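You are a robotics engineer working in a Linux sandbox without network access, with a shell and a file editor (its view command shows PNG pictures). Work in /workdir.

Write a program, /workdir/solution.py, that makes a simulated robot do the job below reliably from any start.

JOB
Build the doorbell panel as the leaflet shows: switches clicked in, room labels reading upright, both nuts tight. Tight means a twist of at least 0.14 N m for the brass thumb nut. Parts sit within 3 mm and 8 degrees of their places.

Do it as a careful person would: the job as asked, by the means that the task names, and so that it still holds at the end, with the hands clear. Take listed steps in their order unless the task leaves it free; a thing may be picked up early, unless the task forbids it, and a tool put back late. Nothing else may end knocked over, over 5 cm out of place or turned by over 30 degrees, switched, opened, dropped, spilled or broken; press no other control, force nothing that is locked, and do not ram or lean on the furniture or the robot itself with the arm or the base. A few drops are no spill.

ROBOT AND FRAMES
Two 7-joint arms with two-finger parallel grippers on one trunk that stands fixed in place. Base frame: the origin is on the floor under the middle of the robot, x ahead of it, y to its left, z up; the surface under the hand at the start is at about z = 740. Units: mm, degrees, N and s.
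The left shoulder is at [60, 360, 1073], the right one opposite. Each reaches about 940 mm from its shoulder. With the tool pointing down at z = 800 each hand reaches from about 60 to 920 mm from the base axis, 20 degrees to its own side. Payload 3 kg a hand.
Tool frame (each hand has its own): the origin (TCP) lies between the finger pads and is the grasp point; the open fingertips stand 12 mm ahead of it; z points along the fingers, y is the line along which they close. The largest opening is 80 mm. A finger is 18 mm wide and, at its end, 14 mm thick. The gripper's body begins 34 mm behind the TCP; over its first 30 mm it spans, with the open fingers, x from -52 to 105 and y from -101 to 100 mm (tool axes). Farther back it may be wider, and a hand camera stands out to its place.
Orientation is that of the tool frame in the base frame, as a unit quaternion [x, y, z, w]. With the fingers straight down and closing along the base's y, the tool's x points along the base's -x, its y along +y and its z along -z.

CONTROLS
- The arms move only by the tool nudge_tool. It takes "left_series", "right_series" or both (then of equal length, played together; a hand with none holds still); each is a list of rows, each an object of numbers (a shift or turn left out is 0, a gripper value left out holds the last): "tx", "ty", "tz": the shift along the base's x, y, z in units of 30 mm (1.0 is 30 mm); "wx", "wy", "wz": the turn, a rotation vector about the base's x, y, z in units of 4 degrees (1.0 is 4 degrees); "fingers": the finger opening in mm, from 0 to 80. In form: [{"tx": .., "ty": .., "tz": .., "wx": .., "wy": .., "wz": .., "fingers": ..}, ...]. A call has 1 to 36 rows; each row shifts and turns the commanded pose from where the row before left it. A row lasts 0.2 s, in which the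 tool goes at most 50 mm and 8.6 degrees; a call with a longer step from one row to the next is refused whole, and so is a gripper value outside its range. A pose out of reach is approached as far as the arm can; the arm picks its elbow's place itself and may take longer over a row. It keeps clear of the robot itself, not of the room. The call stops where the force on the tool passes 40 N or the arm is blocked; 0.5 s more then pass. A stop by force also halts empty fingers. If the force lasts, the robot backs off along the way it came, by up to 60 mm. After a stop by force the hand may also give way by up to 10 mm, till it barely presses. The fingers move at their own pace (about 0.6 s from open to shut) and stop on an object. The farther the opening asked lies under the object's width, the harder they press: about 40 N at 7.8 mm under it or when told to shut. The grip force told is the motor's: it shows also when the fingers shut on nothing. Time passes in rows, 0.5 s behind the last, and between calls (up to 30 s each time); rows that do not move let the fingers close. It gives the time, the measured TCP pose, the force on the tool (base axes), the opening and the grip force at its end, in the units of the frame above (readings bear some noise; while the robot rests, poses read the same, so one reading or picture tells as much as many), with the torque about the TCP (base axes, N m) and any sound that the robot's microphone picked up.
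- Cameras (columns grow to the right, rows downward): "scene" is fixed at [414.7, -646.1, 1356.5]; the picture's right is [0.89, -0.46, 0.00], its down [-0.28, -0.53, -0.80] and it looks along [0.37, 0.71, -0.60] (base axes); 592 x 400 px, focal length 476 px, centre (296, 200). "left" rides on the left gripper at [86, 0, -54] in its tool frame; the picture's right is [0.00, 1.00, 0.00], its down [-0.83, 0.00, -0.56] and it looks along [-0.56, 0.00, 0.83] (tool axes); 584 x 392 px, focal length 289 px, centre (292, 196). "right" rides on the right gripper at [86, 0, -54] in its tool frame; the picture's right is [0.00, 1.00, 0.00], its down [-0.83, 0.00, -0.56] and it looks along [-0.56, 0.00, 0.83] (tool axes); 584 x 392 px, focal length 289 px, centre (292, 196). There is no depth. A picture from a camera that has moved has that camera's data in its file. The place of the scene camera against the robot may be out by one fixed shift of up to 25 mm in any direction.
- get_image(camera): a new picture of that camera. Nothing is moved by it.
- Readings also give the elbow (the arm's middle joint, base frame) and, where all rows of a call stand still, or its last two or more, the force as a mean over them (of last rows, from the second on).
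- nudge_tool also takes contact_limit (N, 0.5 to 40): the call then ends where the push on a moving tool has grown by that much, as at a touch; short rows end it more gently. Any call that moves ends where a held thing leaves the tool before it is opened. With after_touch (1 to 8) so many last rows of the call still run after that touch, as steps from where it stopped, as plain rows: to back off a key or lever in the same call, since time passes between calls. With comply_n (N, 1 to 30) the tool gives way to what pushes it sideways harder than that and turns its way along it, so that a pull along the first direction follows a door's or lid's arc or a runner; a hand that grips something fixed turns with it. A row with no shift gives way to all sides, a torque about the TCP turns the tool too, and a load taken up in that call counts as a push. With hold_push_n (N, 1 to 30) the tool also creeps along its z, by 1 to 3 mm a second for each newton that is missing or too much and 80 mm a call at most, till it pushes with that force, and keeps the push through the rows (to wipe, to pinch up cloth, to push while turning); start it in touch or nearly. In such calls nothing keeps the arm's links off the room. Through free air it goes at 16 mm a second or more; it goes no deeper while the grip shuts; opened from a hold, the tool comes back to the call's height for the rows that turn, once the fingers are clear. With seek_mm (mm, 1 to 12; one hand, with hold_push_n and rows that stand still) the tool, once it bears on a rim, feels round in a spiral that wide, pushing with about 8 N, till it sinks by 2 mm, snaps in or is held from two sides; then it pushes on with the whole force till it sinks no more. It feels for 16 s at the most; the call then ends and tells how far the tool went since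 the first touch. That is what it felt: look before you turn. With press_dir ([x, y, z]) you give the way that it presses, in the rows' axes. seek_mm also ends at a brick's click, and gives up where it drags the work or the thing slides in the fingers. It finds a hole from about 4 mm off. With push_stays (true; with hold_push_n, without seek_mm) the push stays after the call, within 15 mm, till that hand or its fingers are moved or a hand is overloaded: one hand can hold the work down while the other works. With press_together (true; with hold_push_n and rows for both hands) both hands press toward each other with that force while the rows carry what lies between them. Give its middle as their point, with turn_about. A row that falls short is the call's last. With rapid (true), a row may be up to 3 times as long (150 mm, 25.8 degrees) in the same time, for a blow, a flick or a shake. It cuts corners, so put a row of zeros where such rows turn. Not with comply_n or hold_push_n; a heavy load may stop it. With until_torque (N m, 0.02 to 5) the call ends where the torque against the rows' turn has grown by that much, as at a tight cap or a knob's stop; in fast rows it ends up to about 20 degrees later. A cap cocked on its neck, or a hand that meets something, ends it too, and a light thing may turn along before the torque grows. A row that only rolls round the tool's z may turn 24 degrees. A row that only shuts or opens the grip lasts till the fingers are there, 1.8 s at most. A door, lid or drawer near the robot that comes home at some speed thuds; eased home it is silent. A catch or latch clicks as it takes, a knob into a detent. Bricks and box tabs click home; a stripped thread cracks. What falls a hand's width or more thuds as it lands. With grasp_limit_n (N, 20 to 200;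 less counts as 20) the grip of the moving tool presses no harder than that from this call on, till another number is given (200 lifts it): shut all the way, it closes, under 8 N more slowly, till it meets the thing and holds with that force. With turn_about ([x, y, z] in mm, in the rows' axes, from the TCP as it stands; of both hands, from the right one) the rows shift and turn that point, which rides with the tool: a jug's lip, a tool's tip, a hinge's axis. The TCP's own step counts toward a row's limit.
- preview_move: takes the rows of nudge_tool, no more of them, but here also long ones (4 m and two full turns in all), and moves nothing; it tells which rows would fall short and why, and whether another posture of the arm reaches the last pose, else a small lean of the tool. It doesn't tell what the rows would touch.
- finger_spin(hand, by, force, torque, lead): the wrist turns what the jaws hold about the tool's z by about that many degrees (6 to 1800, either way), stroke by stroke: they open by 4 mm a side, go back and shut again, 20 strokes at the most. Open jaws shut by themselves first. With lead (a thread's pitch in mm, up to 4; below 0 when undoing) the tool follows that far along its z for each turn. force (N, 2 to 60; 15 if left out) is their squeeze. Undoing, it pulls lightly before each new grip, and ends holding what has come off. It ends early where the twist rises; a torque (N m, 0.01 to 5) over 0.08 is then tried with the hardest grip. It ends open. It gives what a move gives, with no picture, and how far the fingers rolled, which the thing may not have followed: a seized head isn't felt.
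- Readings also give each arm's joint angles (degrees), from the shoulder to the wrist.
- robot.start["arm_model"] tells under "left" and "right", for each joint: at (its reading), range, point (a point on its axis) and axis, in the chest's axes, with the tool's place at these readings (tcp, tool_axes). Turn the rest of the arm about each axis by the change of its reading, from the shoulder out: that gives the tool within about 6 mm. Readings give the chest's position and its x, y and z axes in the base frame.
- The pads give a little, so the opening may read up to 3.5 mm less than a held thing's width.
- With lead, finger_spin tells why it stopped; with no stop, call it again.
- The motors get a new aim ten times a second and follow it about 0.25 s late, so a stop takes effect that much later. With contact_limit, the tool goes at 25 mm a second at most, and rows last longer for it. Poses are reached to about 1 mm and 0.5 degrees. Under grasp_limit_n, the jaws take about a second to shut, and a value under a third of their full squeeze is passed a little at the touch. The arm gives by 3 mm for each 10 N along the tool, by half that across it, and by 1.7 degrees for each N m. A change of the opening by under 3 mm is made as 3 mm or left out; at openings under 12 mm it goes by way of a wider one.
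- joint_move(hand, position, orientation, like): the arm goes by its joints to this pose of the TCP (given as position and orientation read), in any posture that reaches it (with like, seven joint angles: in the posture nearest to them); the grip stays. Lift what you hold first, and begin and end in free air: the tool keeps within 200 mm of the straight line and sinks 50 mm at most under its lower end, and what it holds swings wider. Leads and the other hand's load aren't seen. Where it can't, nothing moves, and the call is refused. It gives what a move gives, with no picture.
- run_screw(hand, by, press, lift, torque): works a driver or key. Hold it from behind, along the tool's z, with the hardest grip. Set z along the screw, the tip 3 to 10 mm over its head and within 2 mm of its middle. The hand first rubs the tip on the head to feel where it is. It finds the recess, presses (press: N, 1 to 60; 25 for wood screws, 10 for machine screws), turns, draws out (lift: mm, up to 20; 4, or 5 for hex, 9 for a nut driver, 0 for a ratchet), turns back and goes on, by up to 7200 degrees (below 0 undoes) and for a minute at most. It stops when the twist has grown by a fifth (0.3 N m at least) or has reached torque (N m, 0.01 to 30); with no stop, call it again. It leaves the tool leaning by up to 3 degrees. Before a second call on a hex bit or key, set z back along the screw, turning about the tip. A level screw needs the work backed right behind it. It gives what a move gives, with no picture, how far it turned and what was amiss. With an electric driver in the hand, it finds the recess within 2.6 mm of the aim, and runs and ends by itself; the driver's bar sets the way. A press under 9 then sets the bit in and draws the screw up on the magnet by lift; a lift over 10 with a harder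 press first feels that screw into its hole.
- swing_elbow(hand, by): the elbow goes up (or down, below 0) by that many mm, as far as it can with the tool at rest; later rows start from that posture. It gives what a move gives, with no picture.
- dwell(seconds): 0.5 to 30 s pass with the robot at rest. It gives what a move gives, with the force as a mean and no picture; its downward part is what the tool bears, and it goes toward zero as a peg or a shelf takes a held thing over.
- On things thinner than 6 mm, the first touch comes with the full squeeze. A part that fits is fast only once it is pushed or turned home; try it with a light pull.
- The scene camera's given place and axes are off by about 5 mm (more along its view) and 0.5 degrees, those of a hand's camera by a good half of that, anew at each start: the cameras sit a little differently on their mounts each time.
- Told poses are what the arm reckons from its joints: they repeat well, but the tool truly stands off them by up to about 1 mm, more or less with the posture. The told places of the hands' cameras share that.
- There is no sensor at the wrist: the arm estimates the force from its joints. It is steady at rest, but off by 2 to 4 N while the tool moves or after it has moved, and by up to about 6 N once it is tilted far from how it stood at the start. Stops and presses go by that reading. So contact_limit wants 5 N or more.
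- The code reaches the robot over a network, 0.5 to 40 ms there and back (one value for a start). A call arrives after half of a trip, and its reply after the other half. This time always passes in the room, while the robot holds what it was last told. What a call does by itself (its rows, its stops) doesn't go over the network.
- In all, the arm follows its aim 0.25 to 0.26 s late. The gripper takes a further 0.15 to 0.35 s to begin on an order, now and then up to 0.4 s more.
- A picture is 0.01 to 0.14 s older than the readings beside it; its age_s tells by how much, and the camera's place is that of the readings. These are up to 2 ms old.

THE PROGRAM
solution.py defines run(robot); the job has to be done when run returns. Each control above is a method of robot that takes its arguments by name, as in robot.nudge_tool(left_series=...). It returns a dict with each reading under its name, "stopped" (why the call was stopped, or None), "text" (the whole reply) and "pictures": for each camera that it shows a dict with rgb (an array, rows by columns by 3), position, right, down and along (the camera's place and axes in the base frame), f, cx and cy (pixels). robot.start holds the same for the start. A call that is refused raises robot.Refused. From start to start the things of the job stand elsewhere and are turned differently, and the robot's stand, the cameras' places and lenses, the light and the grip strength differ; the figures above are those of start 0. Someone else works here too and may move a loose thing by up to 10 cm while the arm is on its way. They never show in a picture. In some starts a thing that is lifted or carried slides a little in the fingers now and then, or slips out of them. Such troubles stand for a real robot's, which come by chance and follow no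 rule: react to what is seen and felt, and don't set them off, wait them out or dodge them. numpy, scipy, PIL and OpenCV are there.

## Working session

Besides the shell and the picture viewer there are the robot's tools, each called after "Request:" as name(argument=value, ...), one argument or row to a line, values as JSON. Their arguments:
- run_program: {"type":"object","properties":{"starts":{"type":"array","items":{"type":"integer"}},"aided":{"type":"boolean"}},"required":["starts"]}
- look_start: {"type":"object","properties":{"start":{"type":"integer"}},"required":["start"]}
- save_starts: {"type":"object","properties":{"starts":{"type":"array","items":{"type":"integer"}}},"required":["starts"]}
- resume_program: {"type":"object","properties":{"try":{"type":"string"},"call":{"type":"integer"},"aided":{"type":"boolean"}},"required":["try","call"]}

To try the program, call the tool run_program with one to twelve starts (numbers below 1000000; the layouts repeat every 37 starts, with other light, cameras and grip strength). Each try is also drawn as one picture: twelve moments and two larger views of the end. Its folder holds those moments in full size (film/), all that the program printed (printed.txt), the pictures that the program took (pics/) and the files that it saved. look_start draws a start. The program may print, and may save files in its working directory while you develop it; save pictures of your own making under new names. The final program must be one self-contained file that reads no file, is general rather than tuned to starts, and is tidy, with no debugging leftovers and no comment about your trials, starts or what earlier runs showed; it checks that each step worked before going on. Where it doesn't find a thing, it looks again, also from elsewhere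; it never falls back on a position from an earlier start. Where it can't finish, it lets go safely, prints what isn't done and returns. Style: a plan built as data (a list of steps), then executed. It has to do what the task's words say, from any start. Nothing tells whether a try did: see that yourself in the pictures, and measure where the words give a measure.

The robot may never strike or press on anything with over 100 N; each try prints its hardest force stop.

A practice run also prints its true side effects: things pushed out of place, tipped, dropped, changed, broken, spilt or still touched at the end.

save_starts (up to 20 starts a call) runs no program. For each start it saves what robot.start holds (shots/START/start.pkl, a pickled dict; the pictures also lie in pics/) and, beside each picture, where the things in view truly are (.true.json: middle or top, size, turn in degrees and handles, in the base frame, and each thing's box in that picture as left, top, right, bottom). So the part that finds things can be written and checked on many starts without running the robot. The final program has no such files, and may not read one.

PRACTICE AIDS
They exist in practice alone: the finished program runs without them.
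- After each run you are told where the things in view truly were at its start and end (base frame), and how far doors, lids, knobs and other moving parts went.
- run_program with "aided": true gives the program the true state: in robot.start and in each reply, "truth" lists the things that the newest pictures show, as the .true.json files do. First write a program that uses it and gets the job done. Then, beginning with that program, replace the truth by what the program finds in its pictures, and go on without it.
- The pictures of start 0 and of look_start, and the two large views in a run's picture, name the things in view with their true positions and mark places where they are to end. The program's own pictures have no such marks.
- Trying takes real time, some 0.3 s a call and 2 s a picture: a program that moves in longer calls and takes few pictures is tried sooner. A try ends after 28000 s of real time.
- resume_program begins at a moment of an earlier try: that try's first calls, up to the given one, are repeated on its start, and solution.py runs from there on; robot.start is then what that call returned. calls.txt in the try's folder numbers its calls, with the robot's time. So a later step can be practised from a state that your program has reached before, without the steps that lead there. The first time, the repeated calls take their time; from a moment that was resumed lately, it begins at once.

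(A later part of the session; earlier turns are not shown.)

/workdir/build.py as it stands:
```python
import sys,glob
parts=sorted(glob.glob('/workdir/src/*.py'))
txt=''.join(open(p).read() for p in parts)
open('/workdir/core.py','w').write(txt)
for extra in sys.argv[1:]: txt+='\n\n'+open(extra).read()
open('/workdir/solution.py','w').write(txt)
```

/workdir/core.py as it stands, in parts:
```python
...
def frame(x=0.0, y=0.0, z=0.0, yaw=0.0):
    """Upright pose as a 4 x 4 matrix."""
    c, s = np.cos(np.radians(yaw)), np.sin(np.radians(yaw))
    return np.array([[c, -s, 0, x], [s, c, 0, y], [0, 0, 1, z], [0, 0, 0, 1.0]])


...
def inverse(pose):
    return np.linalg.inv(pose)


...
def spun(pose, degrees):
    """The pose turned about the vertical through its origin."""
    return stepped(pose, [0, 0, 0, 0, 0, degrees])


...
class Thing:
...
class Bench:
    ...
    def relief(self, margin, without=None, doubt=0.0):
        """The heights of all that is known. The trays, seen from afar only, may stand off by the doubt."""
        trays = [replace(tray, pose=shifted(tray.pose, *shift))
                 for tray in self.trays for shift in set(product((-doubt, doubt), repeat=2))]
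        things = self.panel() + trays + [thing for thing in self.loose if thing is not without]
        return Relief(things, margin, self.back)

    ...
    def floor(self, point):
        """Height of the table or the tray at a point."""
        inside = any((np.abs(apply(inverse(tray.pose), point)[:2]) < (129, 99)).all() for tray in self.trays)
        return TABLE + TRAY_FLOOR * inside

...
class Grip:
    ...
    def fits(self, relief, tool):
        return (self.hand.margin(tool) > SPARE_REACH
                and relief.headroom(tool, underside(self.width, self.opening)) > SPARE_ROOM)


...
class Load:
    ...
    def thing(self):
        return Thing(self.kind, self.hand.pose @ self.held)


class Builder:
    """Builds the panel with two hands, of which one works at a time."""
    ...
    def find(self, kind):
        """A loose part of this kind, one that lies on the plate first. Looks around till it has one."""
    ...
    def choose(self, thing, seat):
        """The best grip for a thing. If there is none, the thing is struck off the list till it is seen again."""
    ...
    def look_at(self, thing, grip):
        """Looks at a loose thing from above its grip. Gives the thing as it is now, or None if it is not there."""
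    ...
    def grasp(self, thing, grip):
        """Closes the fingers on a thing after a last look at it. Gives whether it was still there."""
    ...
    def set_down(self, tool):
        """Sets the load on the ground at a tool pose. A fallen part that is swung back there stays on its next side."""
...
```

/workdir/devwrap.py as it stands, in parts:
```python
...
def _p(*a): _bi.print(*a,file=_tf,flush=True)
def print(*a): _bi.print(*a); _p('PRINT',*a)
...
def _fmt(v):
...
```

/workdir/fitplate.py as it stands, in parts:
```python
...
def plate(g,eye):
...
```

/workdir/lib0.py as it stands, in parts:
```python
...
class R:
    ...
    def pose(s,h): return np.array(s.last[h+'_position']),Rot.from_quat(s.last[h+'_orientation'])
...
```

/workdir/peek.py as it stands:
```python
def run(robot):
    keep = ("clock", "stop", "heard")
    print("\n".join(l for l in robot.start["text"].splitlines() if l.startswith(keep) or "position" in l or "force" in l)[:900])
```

Request:
resume_program(
  try="060_start62745",
  call=90,
)

```text
start 62745: the program ran to its end; ended at 148 s after 0 calls; force stops 1, the hardest at 40 N; side effects: bells red is still touched; picture: runs/065_start62745/film.png
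truly, at the start (base frame, mm): bell back plate middle [789.0, -52.0, 768.0], turned -94.0 degrees; bell button middle [818.0, 322.0, 749.0], turned -133.0 degrees; red room label middle [728.0, -248.0, 756.0], turned -79.0 degrees; bell button middle [745.0, 170.0, 753.0], turned 90.0 degrees; yellow room label middle [660.0, -261.0, 756.0], turned -79.0 degrees; bell button middle [745.0, 112.0, 753.0], turned 90.0 degrees; blue room label middle [797.0, -234.0, 756.0], turned -79.0 degrees; bell cover middle [745.0, -332.0, 756.0], turned -79.0 degrees; bell switch middle [655.0, 306.0, 750.0], turned -116.0 degrees; bell switch middle [670.0, 170.0, 754.0], turned -90.0 degrees; bell switch middle [670.0, 112.0, 754.0], turned -90.0 degrees; brass thumb nut middle [820.0, 210.0, 752.0], turned 90.0 degrees; brass thumb nut middle [820.0, 130.0, 752.0], turned 90.0 degrees; teal cover tray middle [738.0, -297.0, 746.0], turned -79.0 degrees; teal switch tray middle [745.0, 170.0, 746.0], turned -90.0 degrees
truly, at the end (base frame, mm): bell back plate middle [643.0, -43.0, 767.0], turned -90.0 degrees; bell button middle [818.0, 322.0, 749.0], turned -133.0 degrees; red room label middle [715.0, -41.0, 784.0], turned -90.0 degrees; bell button middle [745.0, 170.0, 753.0], turned 90.0 degrees; yellow room label middle [660.0, -261.0, 756.0], turned -79.0 degrees; bell button middle [745.0, 112.0, 753.0], turned 90.0 degrees; blue room label middle [797.0, -234.0, 756.0], turned -79.0 degrees; bell cover middle [745.0, -332.0, 756.0], turned -79.0 degrees; bell switch middle [572.0, -43.0, 770.0], turned 180.0 degrees; bell switch middle [630.0, -43.0, 771.0], turned -90.0 degrees; bell switch middle [688.0, -43.0, 771.0], turned -90.0 degrees; brass thumb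 nut middle [820.0, 210.0, 752.0], turned 90.0 degrees; brass thumb nut middle [820.0, 130.0, 752.0], turned 90.0 degrees; teal switch tray middle [745.0, 170.0, 746.0], turned -90.0 degrees; teal cover tray middle [738.0, -297.0, 746.0], turned -79.0 degrees; doorbell leaflet middle [1085.0, -89.0, 873.0], turned -83.0 degrees
```

```bash
cd /workdir && python3 build.py && wc -l solution.py
```

```text
1832 solution.py
```

```bash
cd /workdir && cp peek.py solution.py
```

```text
(no output)
```

Request:
resume_program(
  try="060_start62745",
  call=55,
)

```text
start 62745: the program ran to its end; ended at 93 s after 0 calls; force stops 0; side effects: bells switch1 is still touched; picture: runs/066_start62745/film.png
truly, at the start (base frame, mm): bell back plate middle [789.0, -52.0, 768.0], turned -94.0 degrees; bell button middle [818.0, 322.0, 749.0], turned -133.0 degrees; red room label middle [728.0, -248.0, 756.0], turned -79.0 degrees; bell button middle [745.0, 170.0, 753.0], turned 90.0 degrees; yellow room label middle [660.0, -261.0, 756.0], turned -79.0 degrees; bell button middle [745.0, 112.0, 753.0], turned 90.0 degrees; blue room label middle [797.0, -234.0, 756.0], turned -79.0 degrees; bell cover middle [745.0, -332.0, 756.0], turned -79.0 degrees; bell switch middle [655.0, 306.0, 750.0], turned -116.0 degrees; bell switch middle [670.0, 170.0, 754.0], turned -90.0 degrees; bell switch middle [670.0, 112.0, 754.0], turned -90.0 degrees; brass thumb nut middle [820.0, 210.0, 752.0], turned 90.0 degrees; brass thumb nut middle [820.0, 130.0, 752.0], turned 90.0 degrees; teal cover tray middle [738.0, -297.0, 746.0], turned -79.0 degrees; teal switch tray middle [745.0, 170.0, 746.0], turned -90.0 degrees
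truly, at the end (base frame, mm): bell back plate middle [643.0, -43.0, 767.0], turned -90.0 degrees; bell button middle [818.0, 322.0, 749.0], turned -133.0 degrees; red room label middle [728.0, -248.0, 756.0], turned -79.0 degrees; bell button middle [745.0, 170.0, 753.0], turned 90.0 degrees; yellow room label middle [660.0, -261.0, 756.0], turned -79.0 degrees; bell button middle [745.0, 112.0, 753.0], turned 90.0 degrees; blue room label middle [797.0, -234.0, 756.0], turned -79.0 degrees; bell cover middle [745.0, -332.0, 756.0], turned -79.0 degrees; bell switch middle [655.0, 306.0, 750.0], turned -116.0 degrees; bell switch middle [631.0, -43.0, 771.0], turned -90.0 degrees; bell switch middle [689.0, -43.0, 771.0], turned -90.0 degrees; brass thumb nut middle [820.0, 210.0, 752.0], turned 90.0 degrees; brass thumb nut middle [820.0, 130.0, 752.0], turned 90.0 degrees; teal switch tray middle [745.0, 170.0, 746.0], turned -90.0 degrees; teal cover tray middle [738.0, -297.0, 746.0], turned -79.0 degrees
clock: 93.4
left_position: [630.4, -42.8, 777.8]
left_ft_force: [-0.7, 0.3, 29.2]
left_mean force: [-2.09, 1.92, 27.07]
left_grip_force: 42.1
right_position: [479.2, -400.4, 980.9]
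right_ft_force: [-0.2, -0.8, -1.2]
right_mean force: [-0.09, -0.64, -0.92]
right_grip_force: 0.1
chest position: [-0.8, 0.0, 1073.0]
heard: snap
```

Request:
resume_program(
  try="060_start62745",
  call=75,
)

```text
start 62745: the program ran to its end; ended at 127 s after 0 calls; force stops 0; side effects: bells switch0 is still touched; picture: runs/067_start62745/film.png
truly, at the start (base frame, mm): bell back plate middle [789.0, -52.0, 768.0], turned -94.0 degrees; bell button middle [818.0, 322.0, 749.0], turned -133.0 degrees; red room label middle [728.0, -248.0, 756.0], turned -79.0 degrees; bell button middle [745.0, 170.0, 753.0], turned 90.0 degrees; yellow room label middle [660.0, -261.0, 756.0], turned -79.0 degrees; bell button middle [745.0, 112.0, 753.0], turned 90.0 degrees; blue room label middle [797.0, -234.0, 756.0], turned -79.0 degrees; bell cover middle [745.0, -332.0, 756.0], turned -79.0 degrees; bell switch middle [655.0, 306.0, 750.0], turned -116.0 degrees; bell switch middle [670.0, 170.0, 754.0], turned -90.0 degrees; bell switch middle [670.0, 112.0, 754.0], turned -90.0 degrees; brass thumb nut middle [820.0, 210.0, 752.0], turned 90.0 degrees; brass thumb nut middle [820.0, 130.0, 752.0], turned 90.0 degrees; teal cover tray middle [738.0, -297.0, 746.0], turned -79.0 degrees; teal switch tray middle [745.0, 170.0, 746.0], turned -90.0 degrees
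truly, at the end (base frame, mm): bell back plate middle [642.0, -43.0, 767.0], turned -90.0 degrees; bell button middle [818.0, 322.0, 749.0], turned -133.0 degrees; red room label middle [728.0, -248.0, 756.0], turned -79.0 degrees; bell button middle [745.0, 170.0, 753.0], turned 90.0 degrees; yellow room label middle [660.0, -261.0, 756.0], turned -79.0 degrees; bell button middle [745.0, 112.0, 753.0], turned 90.0 degrees; blue room label middle [797.0, -234.0, 756.0], turned -79.0 degrees; bell cover middle [745.0, -332.0, 756.0], turned -79.0 degrees; bell switch middle [630.0, -44.0, 771.0], turned -90.0 degrees; bell switch middle [688.0, -43.0, 771.0], turned -90.0 degrees; brass thumb nut middle [820.0, 210.0, 752.0], turned 90.0 degrees; brass thumb nut middle [820.0, 130.0, 752.0], turned 90.0 degrees; teal switch tray middle [745.0, 170.0, 746.0], turned -90.0 degrees; teal cover tray middle [738.0, -297.0, 746.0], turned -79.0 degrees
clock: 126.6
left_position: [571.1, -43.6, 778.9]
left_ft_force: [-1.9, 1.9, 29.6]
left_mean force: [-2.71, 2.1, 27.54]
left_grip_force: 42.1
right_position: [479.2, -400.4, 980.9]
right_ft_force: [0.6, -0.3, -1.3]
right_mean force: [0.61, -0.21, -1.38]
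right_grip_force: 0.1
chest position: [-0.8, 0.1, 1073.0]
heard: snap
```

```bash
cd /workdir && python3 build.py && wc -l solution.py
```

```text
1832 solution.py
```

```bash
cd /workdir && cat > peek.py <<'EOF'
def run(robot):
    print("\n".join(l for l in robot.start["text"].splitlines() if not l.startswith(("right", "chest")))[:1200])
EOF
cp peek.py solution.py; grep -A3 "heard: snap" runs/061_start62745/trace.txt | cut -c1-170
```

```text
   #35 t62.2 nudge r [688.3, -43.9, 778.2] F[-1.5, -2.7, 29.5] w21.1 g42.2 {'hold_push_n': 30, 'comply_n': 2} heard: snap
   #36 t64.4 nudge r [688.3, -44.2, 778.2] F[0.0, 0.2, -0.2] w34.1 g0.0  
   #37 t65.5 nudge r [684.7, -45.8, 809.0] F[-0.6, 1.0, 0.2] w34.1 g0.0  
   #38 look
--
   #56 t98.1 nudge l [630.8, -43.2, 778.0] F[-1.2, 0.1, 29.4] w21.1 g42.1 {'hold_push_n': 30, 'comply_n': 2} heard: snap
   #57 t100.1 nudge l [630.6, -42.9, 777.9] F[0.1, -0.3, 1.2] w34.1 g0.0  
   #58 t101.2 nudge l [626.6, -40.5, 808.9] F[0.3, -0.4, -0.1] w34.1 g0.0  
   #59 look
--
   #76 t131.6 nudge l [571.3, -43.9, 777.8] F[0.1, 0.7, 28.7] w21.1 g41.8 {'hold_push_n': 30, 'comply_n': 2} heard: snap
   #77 t133.7 nudge l [570.9, -43.8, 777.8] F[0.4, 0.0, 0.4] w34.1 g0.1  
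   #78 t134.9 nudge l [568.1, -40.5, 810.0] F[0.6, 0.2, 0.0] w34.1 g0.1  
   #79 look
```

Request:
resume_program(
  try="060_start62745",
  call=76,
)

```text
start 62745: the program ran to its end; ended at 129 s after 0 calls; force stops 0; side effects: none; picture: runs/068_start62745/film.png
truly, at the start (base frame, mm): bell back plate middle [789.0, -52.0, 768.0], turned -94.0 degrees; bell button middle [818.0, 322.0, 749.0], turned -133.0 degrees; red room label middle [728.0, -248.0, 756.0], turned -79.0 degrees; bell button middle [745.0, 170.0, 753.0], turned 90.0 degrees; yellow room label middle [660.0, -261.0, 756.0], turned -79.0 degrees; bell button middle [745.0, 112.0, 753.0], turned 90.0 degrees; blue room label middle [797.0, -234.0, 756.0], turned -79.0 degrees; bell cover middle [745.0, -332.0, 756.0], turned -79.0 degrees; bell switch middle [655.0, 306.0, 750.0], turned -116.0 degrees; bell switch middle [670.0, 170.0, 754.0], turned -90.0 degrees; bell switch middle [670.0, 112.0, 754.0], turned -90.0 degrees; brass thumb nut middle [820.0, 210.0, 752.0], turned 90.0 degrees; brass thumb nut middle [820.0, 130.0, 752.0], turned 90.0 degrees; teal cover tray middle [738.0, -297.0, 746.0], turned -79.0 degrees; teal switch tray middle [745.0, 170.0, 746.0], turned -90.0 degrees
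truly, at the end (base frame, mm): bell back plate middle [642.0, -43.0, 767.0], turned -90.0 degrees; bell button middle [818.0, 322.0, 749.0], turned -133.0 degrees; red room label middle [728.0, -248.0, 756.0], turned -79.0 degrees; bell button middle [745.0, 170.0, 753.0], turned 90.0 degrees; yellow room label middle [660.0, -261.0, 756.0], turned -79.0 degrees; bell button middle [745.0, 112.0, 753.0], turned 90.0 degrees; blue room label middle [797.0, -234.0, 756.0], turned -79.0 degrees; bell cover middle [745.0, -332.0, 756.0], turned -79.0 degrees; bell switch middle [571.0, -44.0, 770.0], turned -180.0 degrees; bell switch middle [629.0, -43.0, 771.0], turned -90.0 degrees; bell switch middle [687.0, -43.0, 771.0], turned -90.0 degrees; brass thumb nut middle [820.0, 210.0, 752.0], turned 90.0 degrees; brass thumb nut middle [820.0, 130.0, 752.0], turned 90.0 degrees; teal switch tray middle [745.0, 170.0, 746.0], turned -90.0 degrees; teal cover tray middle [738.0, -297.0, 746.0], turned -79.0 degrees
clock: 128.8
left_position: [570.7, -43.4, 778.9]
left_orientation: [-0.001, 1.0, 0.0, 0.002]
left_ft_force: [0.4, -1.0, 0.1]
left_mean force: [0.52, -0.02, 0.11]
left_wrist_torque: [0.27, -0.09, 0.13]
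left_gripper_width: 33.7
left_grip_force: 0.0
left_joint angles: [32.9, 42.4, 5.7, 102.5, -6.8, 35.3, 42.7]
left_elbow: [284.9, 205.1, 1251.0]
left joints allow a turn about the tool's z of: [280.0, -110.0]
```

```bash
cd /workdir && python3 build.py && wc -l solution.py
```

```text
1832 solution.py
```

```bash
cd /workdir && ls runs/*/trace.txt | wc -l; for f in runs/0[2-6]*/trace.txt; do n=$(grep -n -m1 "stops so far" $f | cut -d: -f1); if [ -n "$n" ]; then echo "== $f"; sed -n "$((n>2?n-2:1)),$((n+1))p" $f | cut -c1-290; fi; done | head -90
```

```text
107
== runs/022_start26/trace.txt
   #345 t670.0 nudge r [600.9, -119.0, 784.3] F[0.7, 0.9, -0.2] w76.0 g0.2 {'contact_limit': 8} 
   #346 t671.7 nudge r [600.8, -118.9, 784.3] F[0.6, 0.3, -0.7] w55.9 g30.9 {'grasp_limit_n': 30} 
   #347 t673.0 nudge r [607.9, -118.7, 783.9] F[0.8, -0.5, 1.2] w55.9 g31.8  stops so far: 1, the hardest at 40 N | stopped in row 4 (right hand): the force on the tool passed its limit at 40 N (the readings are from after the stop)
   #348 t674.3 nudge r [607.9, -118.7, 783.9] F[1.8, 0.7, 0.3] w76.9 g0.1  stops so far: 1, the hardest at 40 N
== runs/022_start27/trace.txt
   #358 t735.5 nudge r [595.3, -111.1, 784.6] F[-0.5, 0.1, 2.0] w76.7 g0.1 {'contact_limit': 8} 
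   #359 t737.5 nudge r [595.3, -111.2, 784.7] F[-0.1, -0.4, 1.8] w55.9 g28.5 {'grasp_limit_n': 30} 
   #360 t738.7 nudge r [604.8, -111.2, 784.3] F[-1.4, 0.8, 1.5] w55.9 g28.9  stops so far: 1, the hardest at 40 N | stopped in row 4 (right hand): the force on the tool passed its limit at 40 N (the readings are from after the stop)
   #361 t740.0 nudge r [604.8, -111.3, 784.2] F[-1.4, 0.2, 1.4] w75.9 g0.2  stops so far: 1, the hardest at 40 N
== runs/022_start3/trace.txt
   #368 t735.3 nudge r [642.4, -110.0, 783.8] F[-1.5, -1.1, -0.4] w76.1 g0.0 {'contact_limit': 8} 
   #369 t737.2 nudge r [641.1, -110.2, 783.6] F[-4.2, -2.5, 1.1] w55.9 g30.5 {'grasp_limit_n': 30} 
   #370 t738.8 nudge r [668.6, -105.6, 781.6] F[-2.9, -2.4, -0.7] w55.9 g30.3  stops so far: 1, the hardest at 40 N | stopped in row 6 (right hand): the force on the tool passed its limit at 40 N (the readings are from after the stop)
   #371 t740.1 nudge r [668.6, -105.7, 781.6] F[-0.5, -1.4, -0.9] w76.8 g0.0  stops so far: 1, the hardest at 40 N
```

```bash
cd /workdir && cp peek.py solution.py; tail -25 runs/067_start62745/calls.txt | awk '{printf "%s:%s%s ", $1,$2,substr($4,1,1)}'; echo; sed -n 50,90p runs/065_start62745/calls.txt | awk '{printf "%s:%s%s ", $1,$2,substr($4,1,1)}'
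```

```text
51:87.3n 52:88.8n 53:90.3n 54:91.9n 55:93.4n 56:95.4n 57:96.5n 58:96.5g 59:97.6n 60:100.5n 61:100.5g 62:103.4n 63:103.4g 64:105.1n 65:107.0n 66:108.3n 67:112.7n 68:113.6n 69:113.6g 70:114.7n 71:116.3n 72:122.0n 73:123.5n 74:125.1n 75:126.6n 
50:86.2g 51:87.3n 52:88.8n 53:90.3n 54:91.9n 55:93.4n 56:95.4n 57:96.5n 58:96.5g 59:97.6n 60:100.5n 61:100.5g 62:103.4n 63:103.4g 64:105.1n 65:107.0n 66:108.3n 67:112.7n 68:113.6n 69:113.6g 70:114.7n 71:116.3n 72:119.5n 73:121.0n 74:122.6n 75:124.1n 76:126.4n 77:127.5n 78:127.5g 79:128.7n 80:132.4n 81:135.3n 82:135.3g 83:139.4n 84:139.4g 85:141.2n 86:143.1n 87:144.4n 88:147.4n 89:148.4n 90:148.4g 
```

Request:
resume_program(
  try="065_start62745",
  call=76,
)

```text
start 62745: the program ran to its end; ended at 129 s after 0 calls; force stops 0; side effects: none; picture: runs/069_start62745/film.png
truly, at the start (base frame, mm): bell back plate middle [789.0, -52.0, 768.0], turned -94.0 degrees; bell button middle [818.0, 322.0, 749.0], turned -133.0 degrees; red room label middle [728.0, -248.0, 756.0], turned -79.0 degrees; bell button middle [745.0, 170.0, 753.0], turned 90.0 degrees; yellow room label middle [660.0, -261.0, 756.0], turned -79.0 degrees; bell button middle [745.0, 112.0, 753.0], turned 90.0 degrees; blue room label middle [797.0, -234.0, 756.0], turned -79.0 degrees; bell cover middle [745.0, -332.0, 756.0], turned -79.0 degrees; bell switch middle [655.0, 306.0, 750.0], turned -116.0 degrees; bell switch middle [670.0, 170.0, 754.0], turned -90.0 degrees; bell switch middle [670.0, 112.0, 754.0], turned -90.0 degrees; brass thumb nut middle [820.0, 210.0, 752.0], turned 90.0 degrees; brass thumb nut middle [820.0, 130.0, 752.0], turned 90.0 degrees; teal cover tray middle [738.0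, -297.0, 746.0], turned -79.0 degrees; teal switch tray middle [745.0, 170.0, 746.0], turned -90.0 degrees
truly, at the end (base frame, mm): bell back plate middle [642.0, -43.0, 767.0], turned -90.0 degrees; bell button middle [818.0, 322.0, 749.0], turned -133.0 degrees; red room label middle [728.0, -248.0, 756.0], turned -79.0 degrees; bell button middle [745.0, 170.0, 753.0], turned 90.0 degrees; yellow room label middle [660.0, -261.0, 756.0], turned -79.0 degrees; bell button middle [745.0, 112.0, 753.0], turned 90.0 degrees; blue room label middle [797.0, -234.0, 756.0], turned -79.0 degrees; bell cover middle [745.0, -332.0, 756.0], turned -79.0 degrees; bell switch middle [571.0, -44.0, 770.0], turned -180.0 degrees; bell switch middle [629.0, -43.0, 771.0], turned -90.0 degrees; bell switch middle [687.0, -43.0, 771.0], turned -90.0 degrees; brass thumb nut middle [820.0, 210.0, 752.0], turned 90.0 degrees; brass thumb nut middle [820.0, 130.0, 752.0], turned 90.0 degrees; teal switch tray middle [745.0, 170.0, 746.0], turned -90.0 degrees; teal cover tray middle [738.0, -297.0, 746.0], turned -79.0 degrees
clock: 128.8
left_position: [570.7, -43.4, 778.9]
left_orientation: [-0.001, 1.0, 0.0, 0.002]
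left_ft_force: [0.4, -1.0, 0.1]
left_mean force: [0.52, -0.02, 0.11]
left_wrist_torque: [0.27, -0.09, 0.13]
left_gripper_width: 33.7
left_grip_force: 0.0
left_joint angles: [32.9, 42.4, 5.7, 102.5, -6.8, 35.3, 42.7]
left_elbow: [284.9, 205.1, 1251.0]
left joints allow a turn about the tool's z of: [280.0, -110.0]
```

```bash
cd /workdir && python3 build.py && wc -l solution.py
```

```text
1832 solution.py
```

```bash
cd /workdir && cat > exp17.py <<'EOF'
_fe=Builder.fetch
_todo={'button':[(88,118)],'nut':[(109,73),(-105,80)],'switch':[(82,-117)]}
def _fetch(s,kind,place):
    if _todo.get(kind.name):
        dx,dy=_todo[kind.name].pop(0); b=s.bench
        tray=max(b.trays,key=lambda t:t.pose[1,3]); thing=s.find(kind)
        g=s.choose(thing,b.plate@place); thing=s.look_at(thing,g)
        p=frame(tray.pose[0,3]+dx,tray.pose[1,3]+dy,0,0); p[2,3]=b.floor(p[:3,3])
        b.loose.remove(thing); fake=Thing(kind,p); b.loose.append(fake)
        g=s.choose(fake,b.plate@place); _p('     target',_fmt(fake),_fmt(g))
        if g: b.loose.remove(fake)
        b.loose.append(thing)
        if g:
            rel=b.relief(2,thing); held=inverse(p)@g.tool
            for turn in ((0,90,180,270) if kind.period else (0,30,-30,60,-60,90,-90)):
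                tool=(spun(thing.pose,turn) if kind.period else frame(*thing.pose[:3,3],turn))@held
                pick=replace(g,tool=tool,stop=g.tool)
                if pick.fits(rel,tool):
                    if s.grasp(thing,pick): s.set_down(g.tool); _p('     PLANTED')
                    break
    return _fe(s,kind,place)
Builder.fetch=_fetch
EOF
python3 build.py devwrap.py exp17.py
```

```text
(no output)
```

Request:
run_program(
  starts=[1,10,14],
)

```text
start 1: the program ran to its end; ended at 906 s after 445 calls; force stops 0; side effects: none; picture: runs/070_start1/film.png
truly, at the start (base frame, mm): bell back plate middle [759.0, -28.0, 768.0], turned -90.0 degrees; bell button middle [773.0, 357.0, 749.0], turned 142.0 degrees; red room label middle [722.0, -198.0, 756.0], turned -82.0 degrees; bell button middle [745.0, 170.0, 753.0], turned 90.0 degrees; yellow room label middle [652.0, -208.0, 756.0], turned -82.0 degrees; bell button middle [745.0, 112.0, 753.0], turned 90.0 degrees; blue room label middle [791.0, -188.0, 756.0], turned -82.0 degrees; bell cover middle [734.0, -284.0, 756.0], turned -82.0 degrees; bell switch middle [731.0, 247.0, 754.0], turned -109.0 degrees; bell switch middle [670.0, 170.0, 754.0], turned -90.0 degrees; bell switch middle [670.0, 112.0, 754.0], turned -90.0 degrees; brass thumb nut middle [820.0, 210.0, 752.0], turned 90.0 degrees; brass thumb nut middle [820.0, 130.0, 752.0], turned 90.0 degrees; teal cover tray middle [729.0, -248.0, 746.0], turned -82.0 degrees; teal switch tray middle [745.0, 170.0, 746.0], turned -90.0 degrees
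truly, at the end (base frame, mm): bell back plate middle [761.0, -30.0, 768.0], turned -91.0 degrees; bell button middle [690.0, -29.0, 785.0], turned 138.0 degrees; red room label middle [833.0, -30.0, 773.0], turned -90.0 degrees; bell button middle [806.0, -30.0, 785.0], turned 90.0 degrees; yellow room label middle [775.0, -30.0, 773.0], turned -91.0 degrees; bell button middle [748.0, -30.0, 785.0], turned 90.0 degrees; blue room label middle [717.0, -29.0, 773.0], turned -90.0 degrees; bell cover middle [761.0, -30.0, 773.0], turned -91.0 degrees; brass thumb nut middle [861.0, -31.0, 793.0], turned 73.0 degrees; brass thumb nut middle [661.0, -29.0, 793.0], turned 87.0 degrees; teal cover tray middle [729.0, -248.0, 746.0], turned -82.0 degrees; teal switch tray middle [745.0, 170.0, 746.0], turned -90.0 degrees
set button 3: the button slipped out of the fingers
The doorbell panel is built.

start 10: the program ran to its end; ended at 820 s after 404 calls; force stops 0; side effects: none; picture: runs/070_start10/film.png
truly, at the start (base frame, mm): bell back plate middle [781.0, -57.0, 768.0], turned -88.0 degrees; bell button middle [685.0, 229.0, 753.0], turned 119.0 degrees; red room label middle [706.0, -239.0, 756.0], turned -75.0 degrees; bell button middle [745.0, 170.0, 753.0], turned 90.0 degrees; yellow room label middle [639.0, -257.0, 756.0], turned -75.0 degrees; bell button middle [745.0, 112.0, 753.0], turned 90.0 degrees; blue room label middle [774.0, -220.0, 756.0], turned -75.0 degrees; bell cover middle [729.0, -322.0, 756.0], turned -75.0 degrees; bell switch middle [755.0, 338.0, 750.0], turned 26.0 degrees; bell switch middle [670.0, 170.0, 754.0], turned -90.0 degrees; bell switch middle [670.0, 112.0, 754.0], turned -90.0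 degrees; brass thumb nut middle [820.0, 210.0, 752.0], turned 90.0 degrees; brass thumb nut middle [820.0, 130.0, 752.0], turned 90.0 degrees; teal cover tray middle [720.0, -287.0, 746.0], turned -75.0 degrees; teal switch tray middle [745.0, 170.0, 746.0], turned -90.0 degrees
truly, at the end (base frame, mm): bell back plate middle [781.0, -56.0, 768.0], turned -89.0 degrees; bell button middle [768.0, -56.0, 785.0], turned 60.0 degrees; red room label middle [853.0, -54.0, 773.0], turned -89.0 degrees; bell button middle [826.0, -55.0, 785.0], turned 91.0 degrees; yellow room label middle [795.0, -56.0, 773.0], turned -89.0 degrees; bell button middle [711.0, -57.0, 785.0], turned -179.0 degrees; blue room label middle [737.0, -57.0, 773.0], turned -89.0 degrees; bell cover middle [781.0, -56.0, 773.0], turned -89.0 degrees; brass thumb nut middle [881.0, -54.0, 793.0], turned 78.0 degrees; brass thumb nut middle [681.0, -58.0, 793.0], turned 162.0 degrees; teal cover tray middle [720.0, -287.0, 746.0], turned -75.0 degrees; teal switch tray middle [745.0, 171.0, 746.0], turned -90.0 degrees
The doorbell panel is built.

start 14: the program ran to its end; ended at 784 s after 402 calls; force stops 0; side effects: none; picture: runs/070_start14/film.png
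truly, at the start (base frame, mm): bell back plate middle [794.0, -40.0, 768.0], turned -96.0 degrees; bell button middle [766.0, 298.0, 749.0], turned 58.0 degrees; red room label middle [720.0, -190.0, 756.0], turned -91.0 degrees; bell button middle [745.0, 170.0, 753.0], turned 90.0 degrees; yellow room label middle [650.0, -189.0, 756.0], turned -91.0 degrees; bell button middle [745.0, 112.0, 753.0], turned 90.0 degrees; blue room label middle [790.0, -191.0, 756.0], turned -91.0 degrees; bell cover middle [718.0, -276.0, 756.0], turned -91.0 degrees; bell switch middle [732.0, 246.0, 754.0], turned -102.0 degrees; bell switch middle [670.0, 170.0, 754.0], turned -90.0 degrees; bell switch middle [670.0, 112.0, 754.0], turned -90.0 degrees; brass thumb nut middle [820.0, 210.0, 752.0], turned 90.0 degrees; brass thumb nut middle [820.0, 130.0, 752.0], turned 90.0 degrees; teal cover tray middle [719.0, -240.0, 746.0], turned -91.0 degrees; teal switch tray middle [745.0, 170.0, 746.0], turned -90.0 degrees
truly, at the end (base frame, mm): bell back plate middle [795.0, -41.0, 768.0], turned -96.0 degrees; bell button middle [783.0, -39.0, 785.0], turned -23.0 degrees; red room label middle [867.0, -48.0, 773.0], turned -96.0 degrees; bell button middle [840.0, -45.0, 785.0], turned 98.0 degrees; yellow room label middle [810.0, -42.0, 773.0], turned -96.0 degrees; bell button middle [725.0, -34.0, 785.0], turned -175.0 degrees; blue room label middle [752.0, -36.0, 773.0], turned -96.0 degrees; bell cover middle [796.0, -41.0, 773.0], turned -96.0 degrees; brass thumb nut middle [894.0, -51.0, 793.0], turned 69.0 degrees; brass thumb nut middle [695.0, -31.0, 793.0], turned 160.0 degrees; teal cover tray middle [719.0, -240.0, 746.0], turned -91.0 degrees; teal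 switch tray middle [745.0, 170.0, 746.0], turned -90.0 degrees
The doorbell panel is built.
```

```bash
cd /workdir && python3 build.py && wc -l solution.py; R=$(ls runs | tail -1 | cut -c1-3); python3 sm.py "${R}_*"; for d in runs/${R}_*; do echo == $d; awk '/target|PLANTED/{print; if(/PLANTED/) n=0, p=1; next} p&&/choose|RAISED/{print; if(++n>=3) p=0}' $d/trace.txt 2>/dev/null | cut -c1-200 || true; grep -E "target|PLANTED" -A0 $d/trace.txt | cut -c1-200; done
```

```text
1832 solution.py
== runs/070_start1    #445 t906.0 nudge r
 | swi relay i p12 p20 p30!  | swi relay i rub6 p12 p20!  | swi i i rub6 p12 p20 p30!  | red i p7  | yel i p7  | blu i  | but relay i  | but relay i  | but SLIP <<PRINT set button 3: the button slipped out of the fingers>>  | but i  | cov i  | nut relay in0.62(0.1,-0.9) p7  | tig STOP#319 1 STOP#324 1 STOP#329 1  | nut relay relay relay i  | tig STOP#416 1 STOP#421 1 STOP#426 1 <<PRINT The doorbell panel is built.>>
== runs/070_start10    #404 t819.5 nudge r
 | swi relay relay i rub6!  | swi i rub6 p12 p20 p30!  | swi i p12!  | red i  | yel i p7  | blu i  | but relay i  | but i  | but i  | cov i  | nut relay relay i p7  | tig STOP#302 1 STOP#307 1 STOP#312 1  | nut relay in0.69(-0.2,1.0) p7 rub7  | tig STOP#375 1 STOP#380 1 STOP#385 1 <<PRINT The doorbell panel is built.>>
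== runs/070_start14    #402 t783.9 nudge r
 | swi relay relay i p12 p20 p30!  | swi i p12 p20!  | swi i p12 p20 p30!  | red i  | yel relay i p7  | blu i p7  | but relay i  | but i  | but i  | cov i  | nut relay in0.61(0.1,-0.4)  | tig STOP#303 1 STOP#308 1 STOP#313 1  | nut relay in0.64(0.0,-0.5)  | tig STOP#373 1 STOP#378 1 STOP#383 1 <<PRINT The doorbell panel is built.>>
== runs/070_start1
     target switch(827.47 51.59 740.00 0.00 0.00) left(826.43 52.01 760.10 -89.30 10.76) o36 c12.0 via(808.96 160.41 764.10 -89.30 10.76)
--
     PLANTED
--
     target button(833.47 286.59 740.00 0.00 0.00) left(830.57 291.63 764.35 -60.00 20.00) o26 c28.5 via(827.09 315.03 764.35 -60.00 20.00)
--
     PLANTED
--
     target nut(854.47 241.59 744.00 0.00 0.00) left(853.95 240.69 763.00 -30.00 10.00) o36 c13.0 via(799.48 239.10 763.00 -30.00 10.00)
--
     PLANTED
--
     target nut(640.47 248.59 744.00 0.00 0.00) left(640.47 247.55 763.00 -0.00 10.00) o36 c12.0 via(640.00 228.96 763.00 -0.00 10.00)
--
     PLANTED
== runs/070_start10
     target switch(826.47 52.40 740.00 0.00 0.00) left(826.91 50.76 759.85 -75.00 20.00) o35 c35.0 via(760.44 38.35 759.85 -75.00 20.00)
--
     PLANTED
--
     target button(832.47 287.40 740.00 0.00 0.00) left(832.47 287.40 758.00 -90.00 0.00) o40 c3.0
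--
     PLANTED
--
     target nut(853.47 242.40 744.00 0.00 0.00) left(852.47 242.67 763.00 75.00 10.00) o36 c14.5 via(668.99 120.27 763.00 75.00 10.00)
--
     PLANTED
--
     target nut(639.47 249.40 744.00 0.00 0.00) left(639.47 248.36 763.00 -0.00 10.00) o36 c12.0 via(640.00 228.96 763.00 -0.00 10.00)
== runs/070_start14
     target switch(826.19 52.04 740.00 0.00 0.00) left(826.63 50.39 759.85 -75.00 20.00) o35 c35.0 via(780.44 148.35 763.85 -75.00 20.00)
--
     PLANTED
--
     target button(832.19 287.04 740.00 0.00 0.00) left(832.19 287.04 758.00 -90.00 0.00) o40 c3.0
--
     PLANTED
--
     target nut(853.19 242.04 744.00 0.00 0.00) left(852.18 242.31 763.00 75.00 10.00) o36 c14.5 via(828.99 290.27 759.00 75.00 10.00)
--
     PLANTED
--
     target nut(639.19 249.04 744.00 0.00 0.00) left(639.19 248.00 763.00 -0.00 10.00) o36 c12.0 via(640.00 228.96 763.00 -0.00 10.00)
```

```bash
cd /workdir && python3 build.py && diff solution_060.py solution.py; awk 'length>120' solution.py | wc -l; python3 -c "
import solution
print([37*(4001+613*i)+l for i,l in enumerate((2,16,4,9,18,23,27,32,33,34,35,24))])"; grep -n -i "truth\|pickle\|open(\|trial\|start [0-9]" solution.py
```

```text
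762c762
<         if abs(self.yaw_of(pose) + 70.0 * self.outward) > 145:
---
>         if abs(self.yaw_of(pose) + 70.0 * self.outward) > 147:
1031a1032
> CANTS = (5, -5, 10, -10)        # sideways leans that give the arm more reach for a part beside a rim
1050,1051c1051,1052
< def grips(hands, thing, tilts, any_way):
<     """The ways to take a thing, the best first: square to it, or any way round."""
---
> def grips(hands, thing, tilts, any_way, cant=0):
>     """The ways to take a thing, the best first: square to it, or any way round. A cant leans the pads sideways."""
1065c1066
<         tool = tool_pose(*thing.pose[:3, 3], yaw, tilt)
---
>         tool = tool_pose(*thing.pose[:3, 3], yaw, tilt) @ turned([cant, 0, 0])
1153c1154
< def relay_grip(hands, bench, thing, seat, relief):
---
> def relay_grip(hands, bench, thing, seat, relief, cant=0):
1165,1168c1166,1170
<     tried, roomy = set(), bench.relief(8, thing)
<     for grip in grips(hands, thing, range(-32, 33, 4), True):
<         if grip.hand not in tried and grip.fits(relief, grip.tool):
<             tried.add(grip.hand)
---
>     tried, roomy = {hand: set() for hand in hands}, bench.relief(8, thing)
>     for grip in grips(hands, thing, range(-32, 33, 4), True, cant):
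>         yaws, yaw = tried[grip.hand], round(heading(grip.tool))
>         if len(yaws) < 3 and yaw not in yaws and grip.fits(relief, grip.tool):
>             yaws.add(yaw)
1429,1430c1431,1435
<         self.bench.loose.remove(thing)
<         return None
---
>         canted = [relay_grip(hands, self.bench, thing, seat, relief, cant) for cant in CANTS if thing.kind.small]
>         grip = min(filter(None, canted), key=lambda grip: grip.cost, default=None)
>         if grip is None:
>             self.bench.loose.remove(thing)
>         return grip
0
[148039, 170734, 193403, 216089, 238779, 261465, 284150, 306836, 329518, 352200, 374882, 397552]
413:        trial = spun(pose, turn)
414:        points, _, normals, signs = view.edges(shape, trial, others)
421:            best = (shifted(trial, *shifts[scores.argmax()]), float(scores.max()))
```

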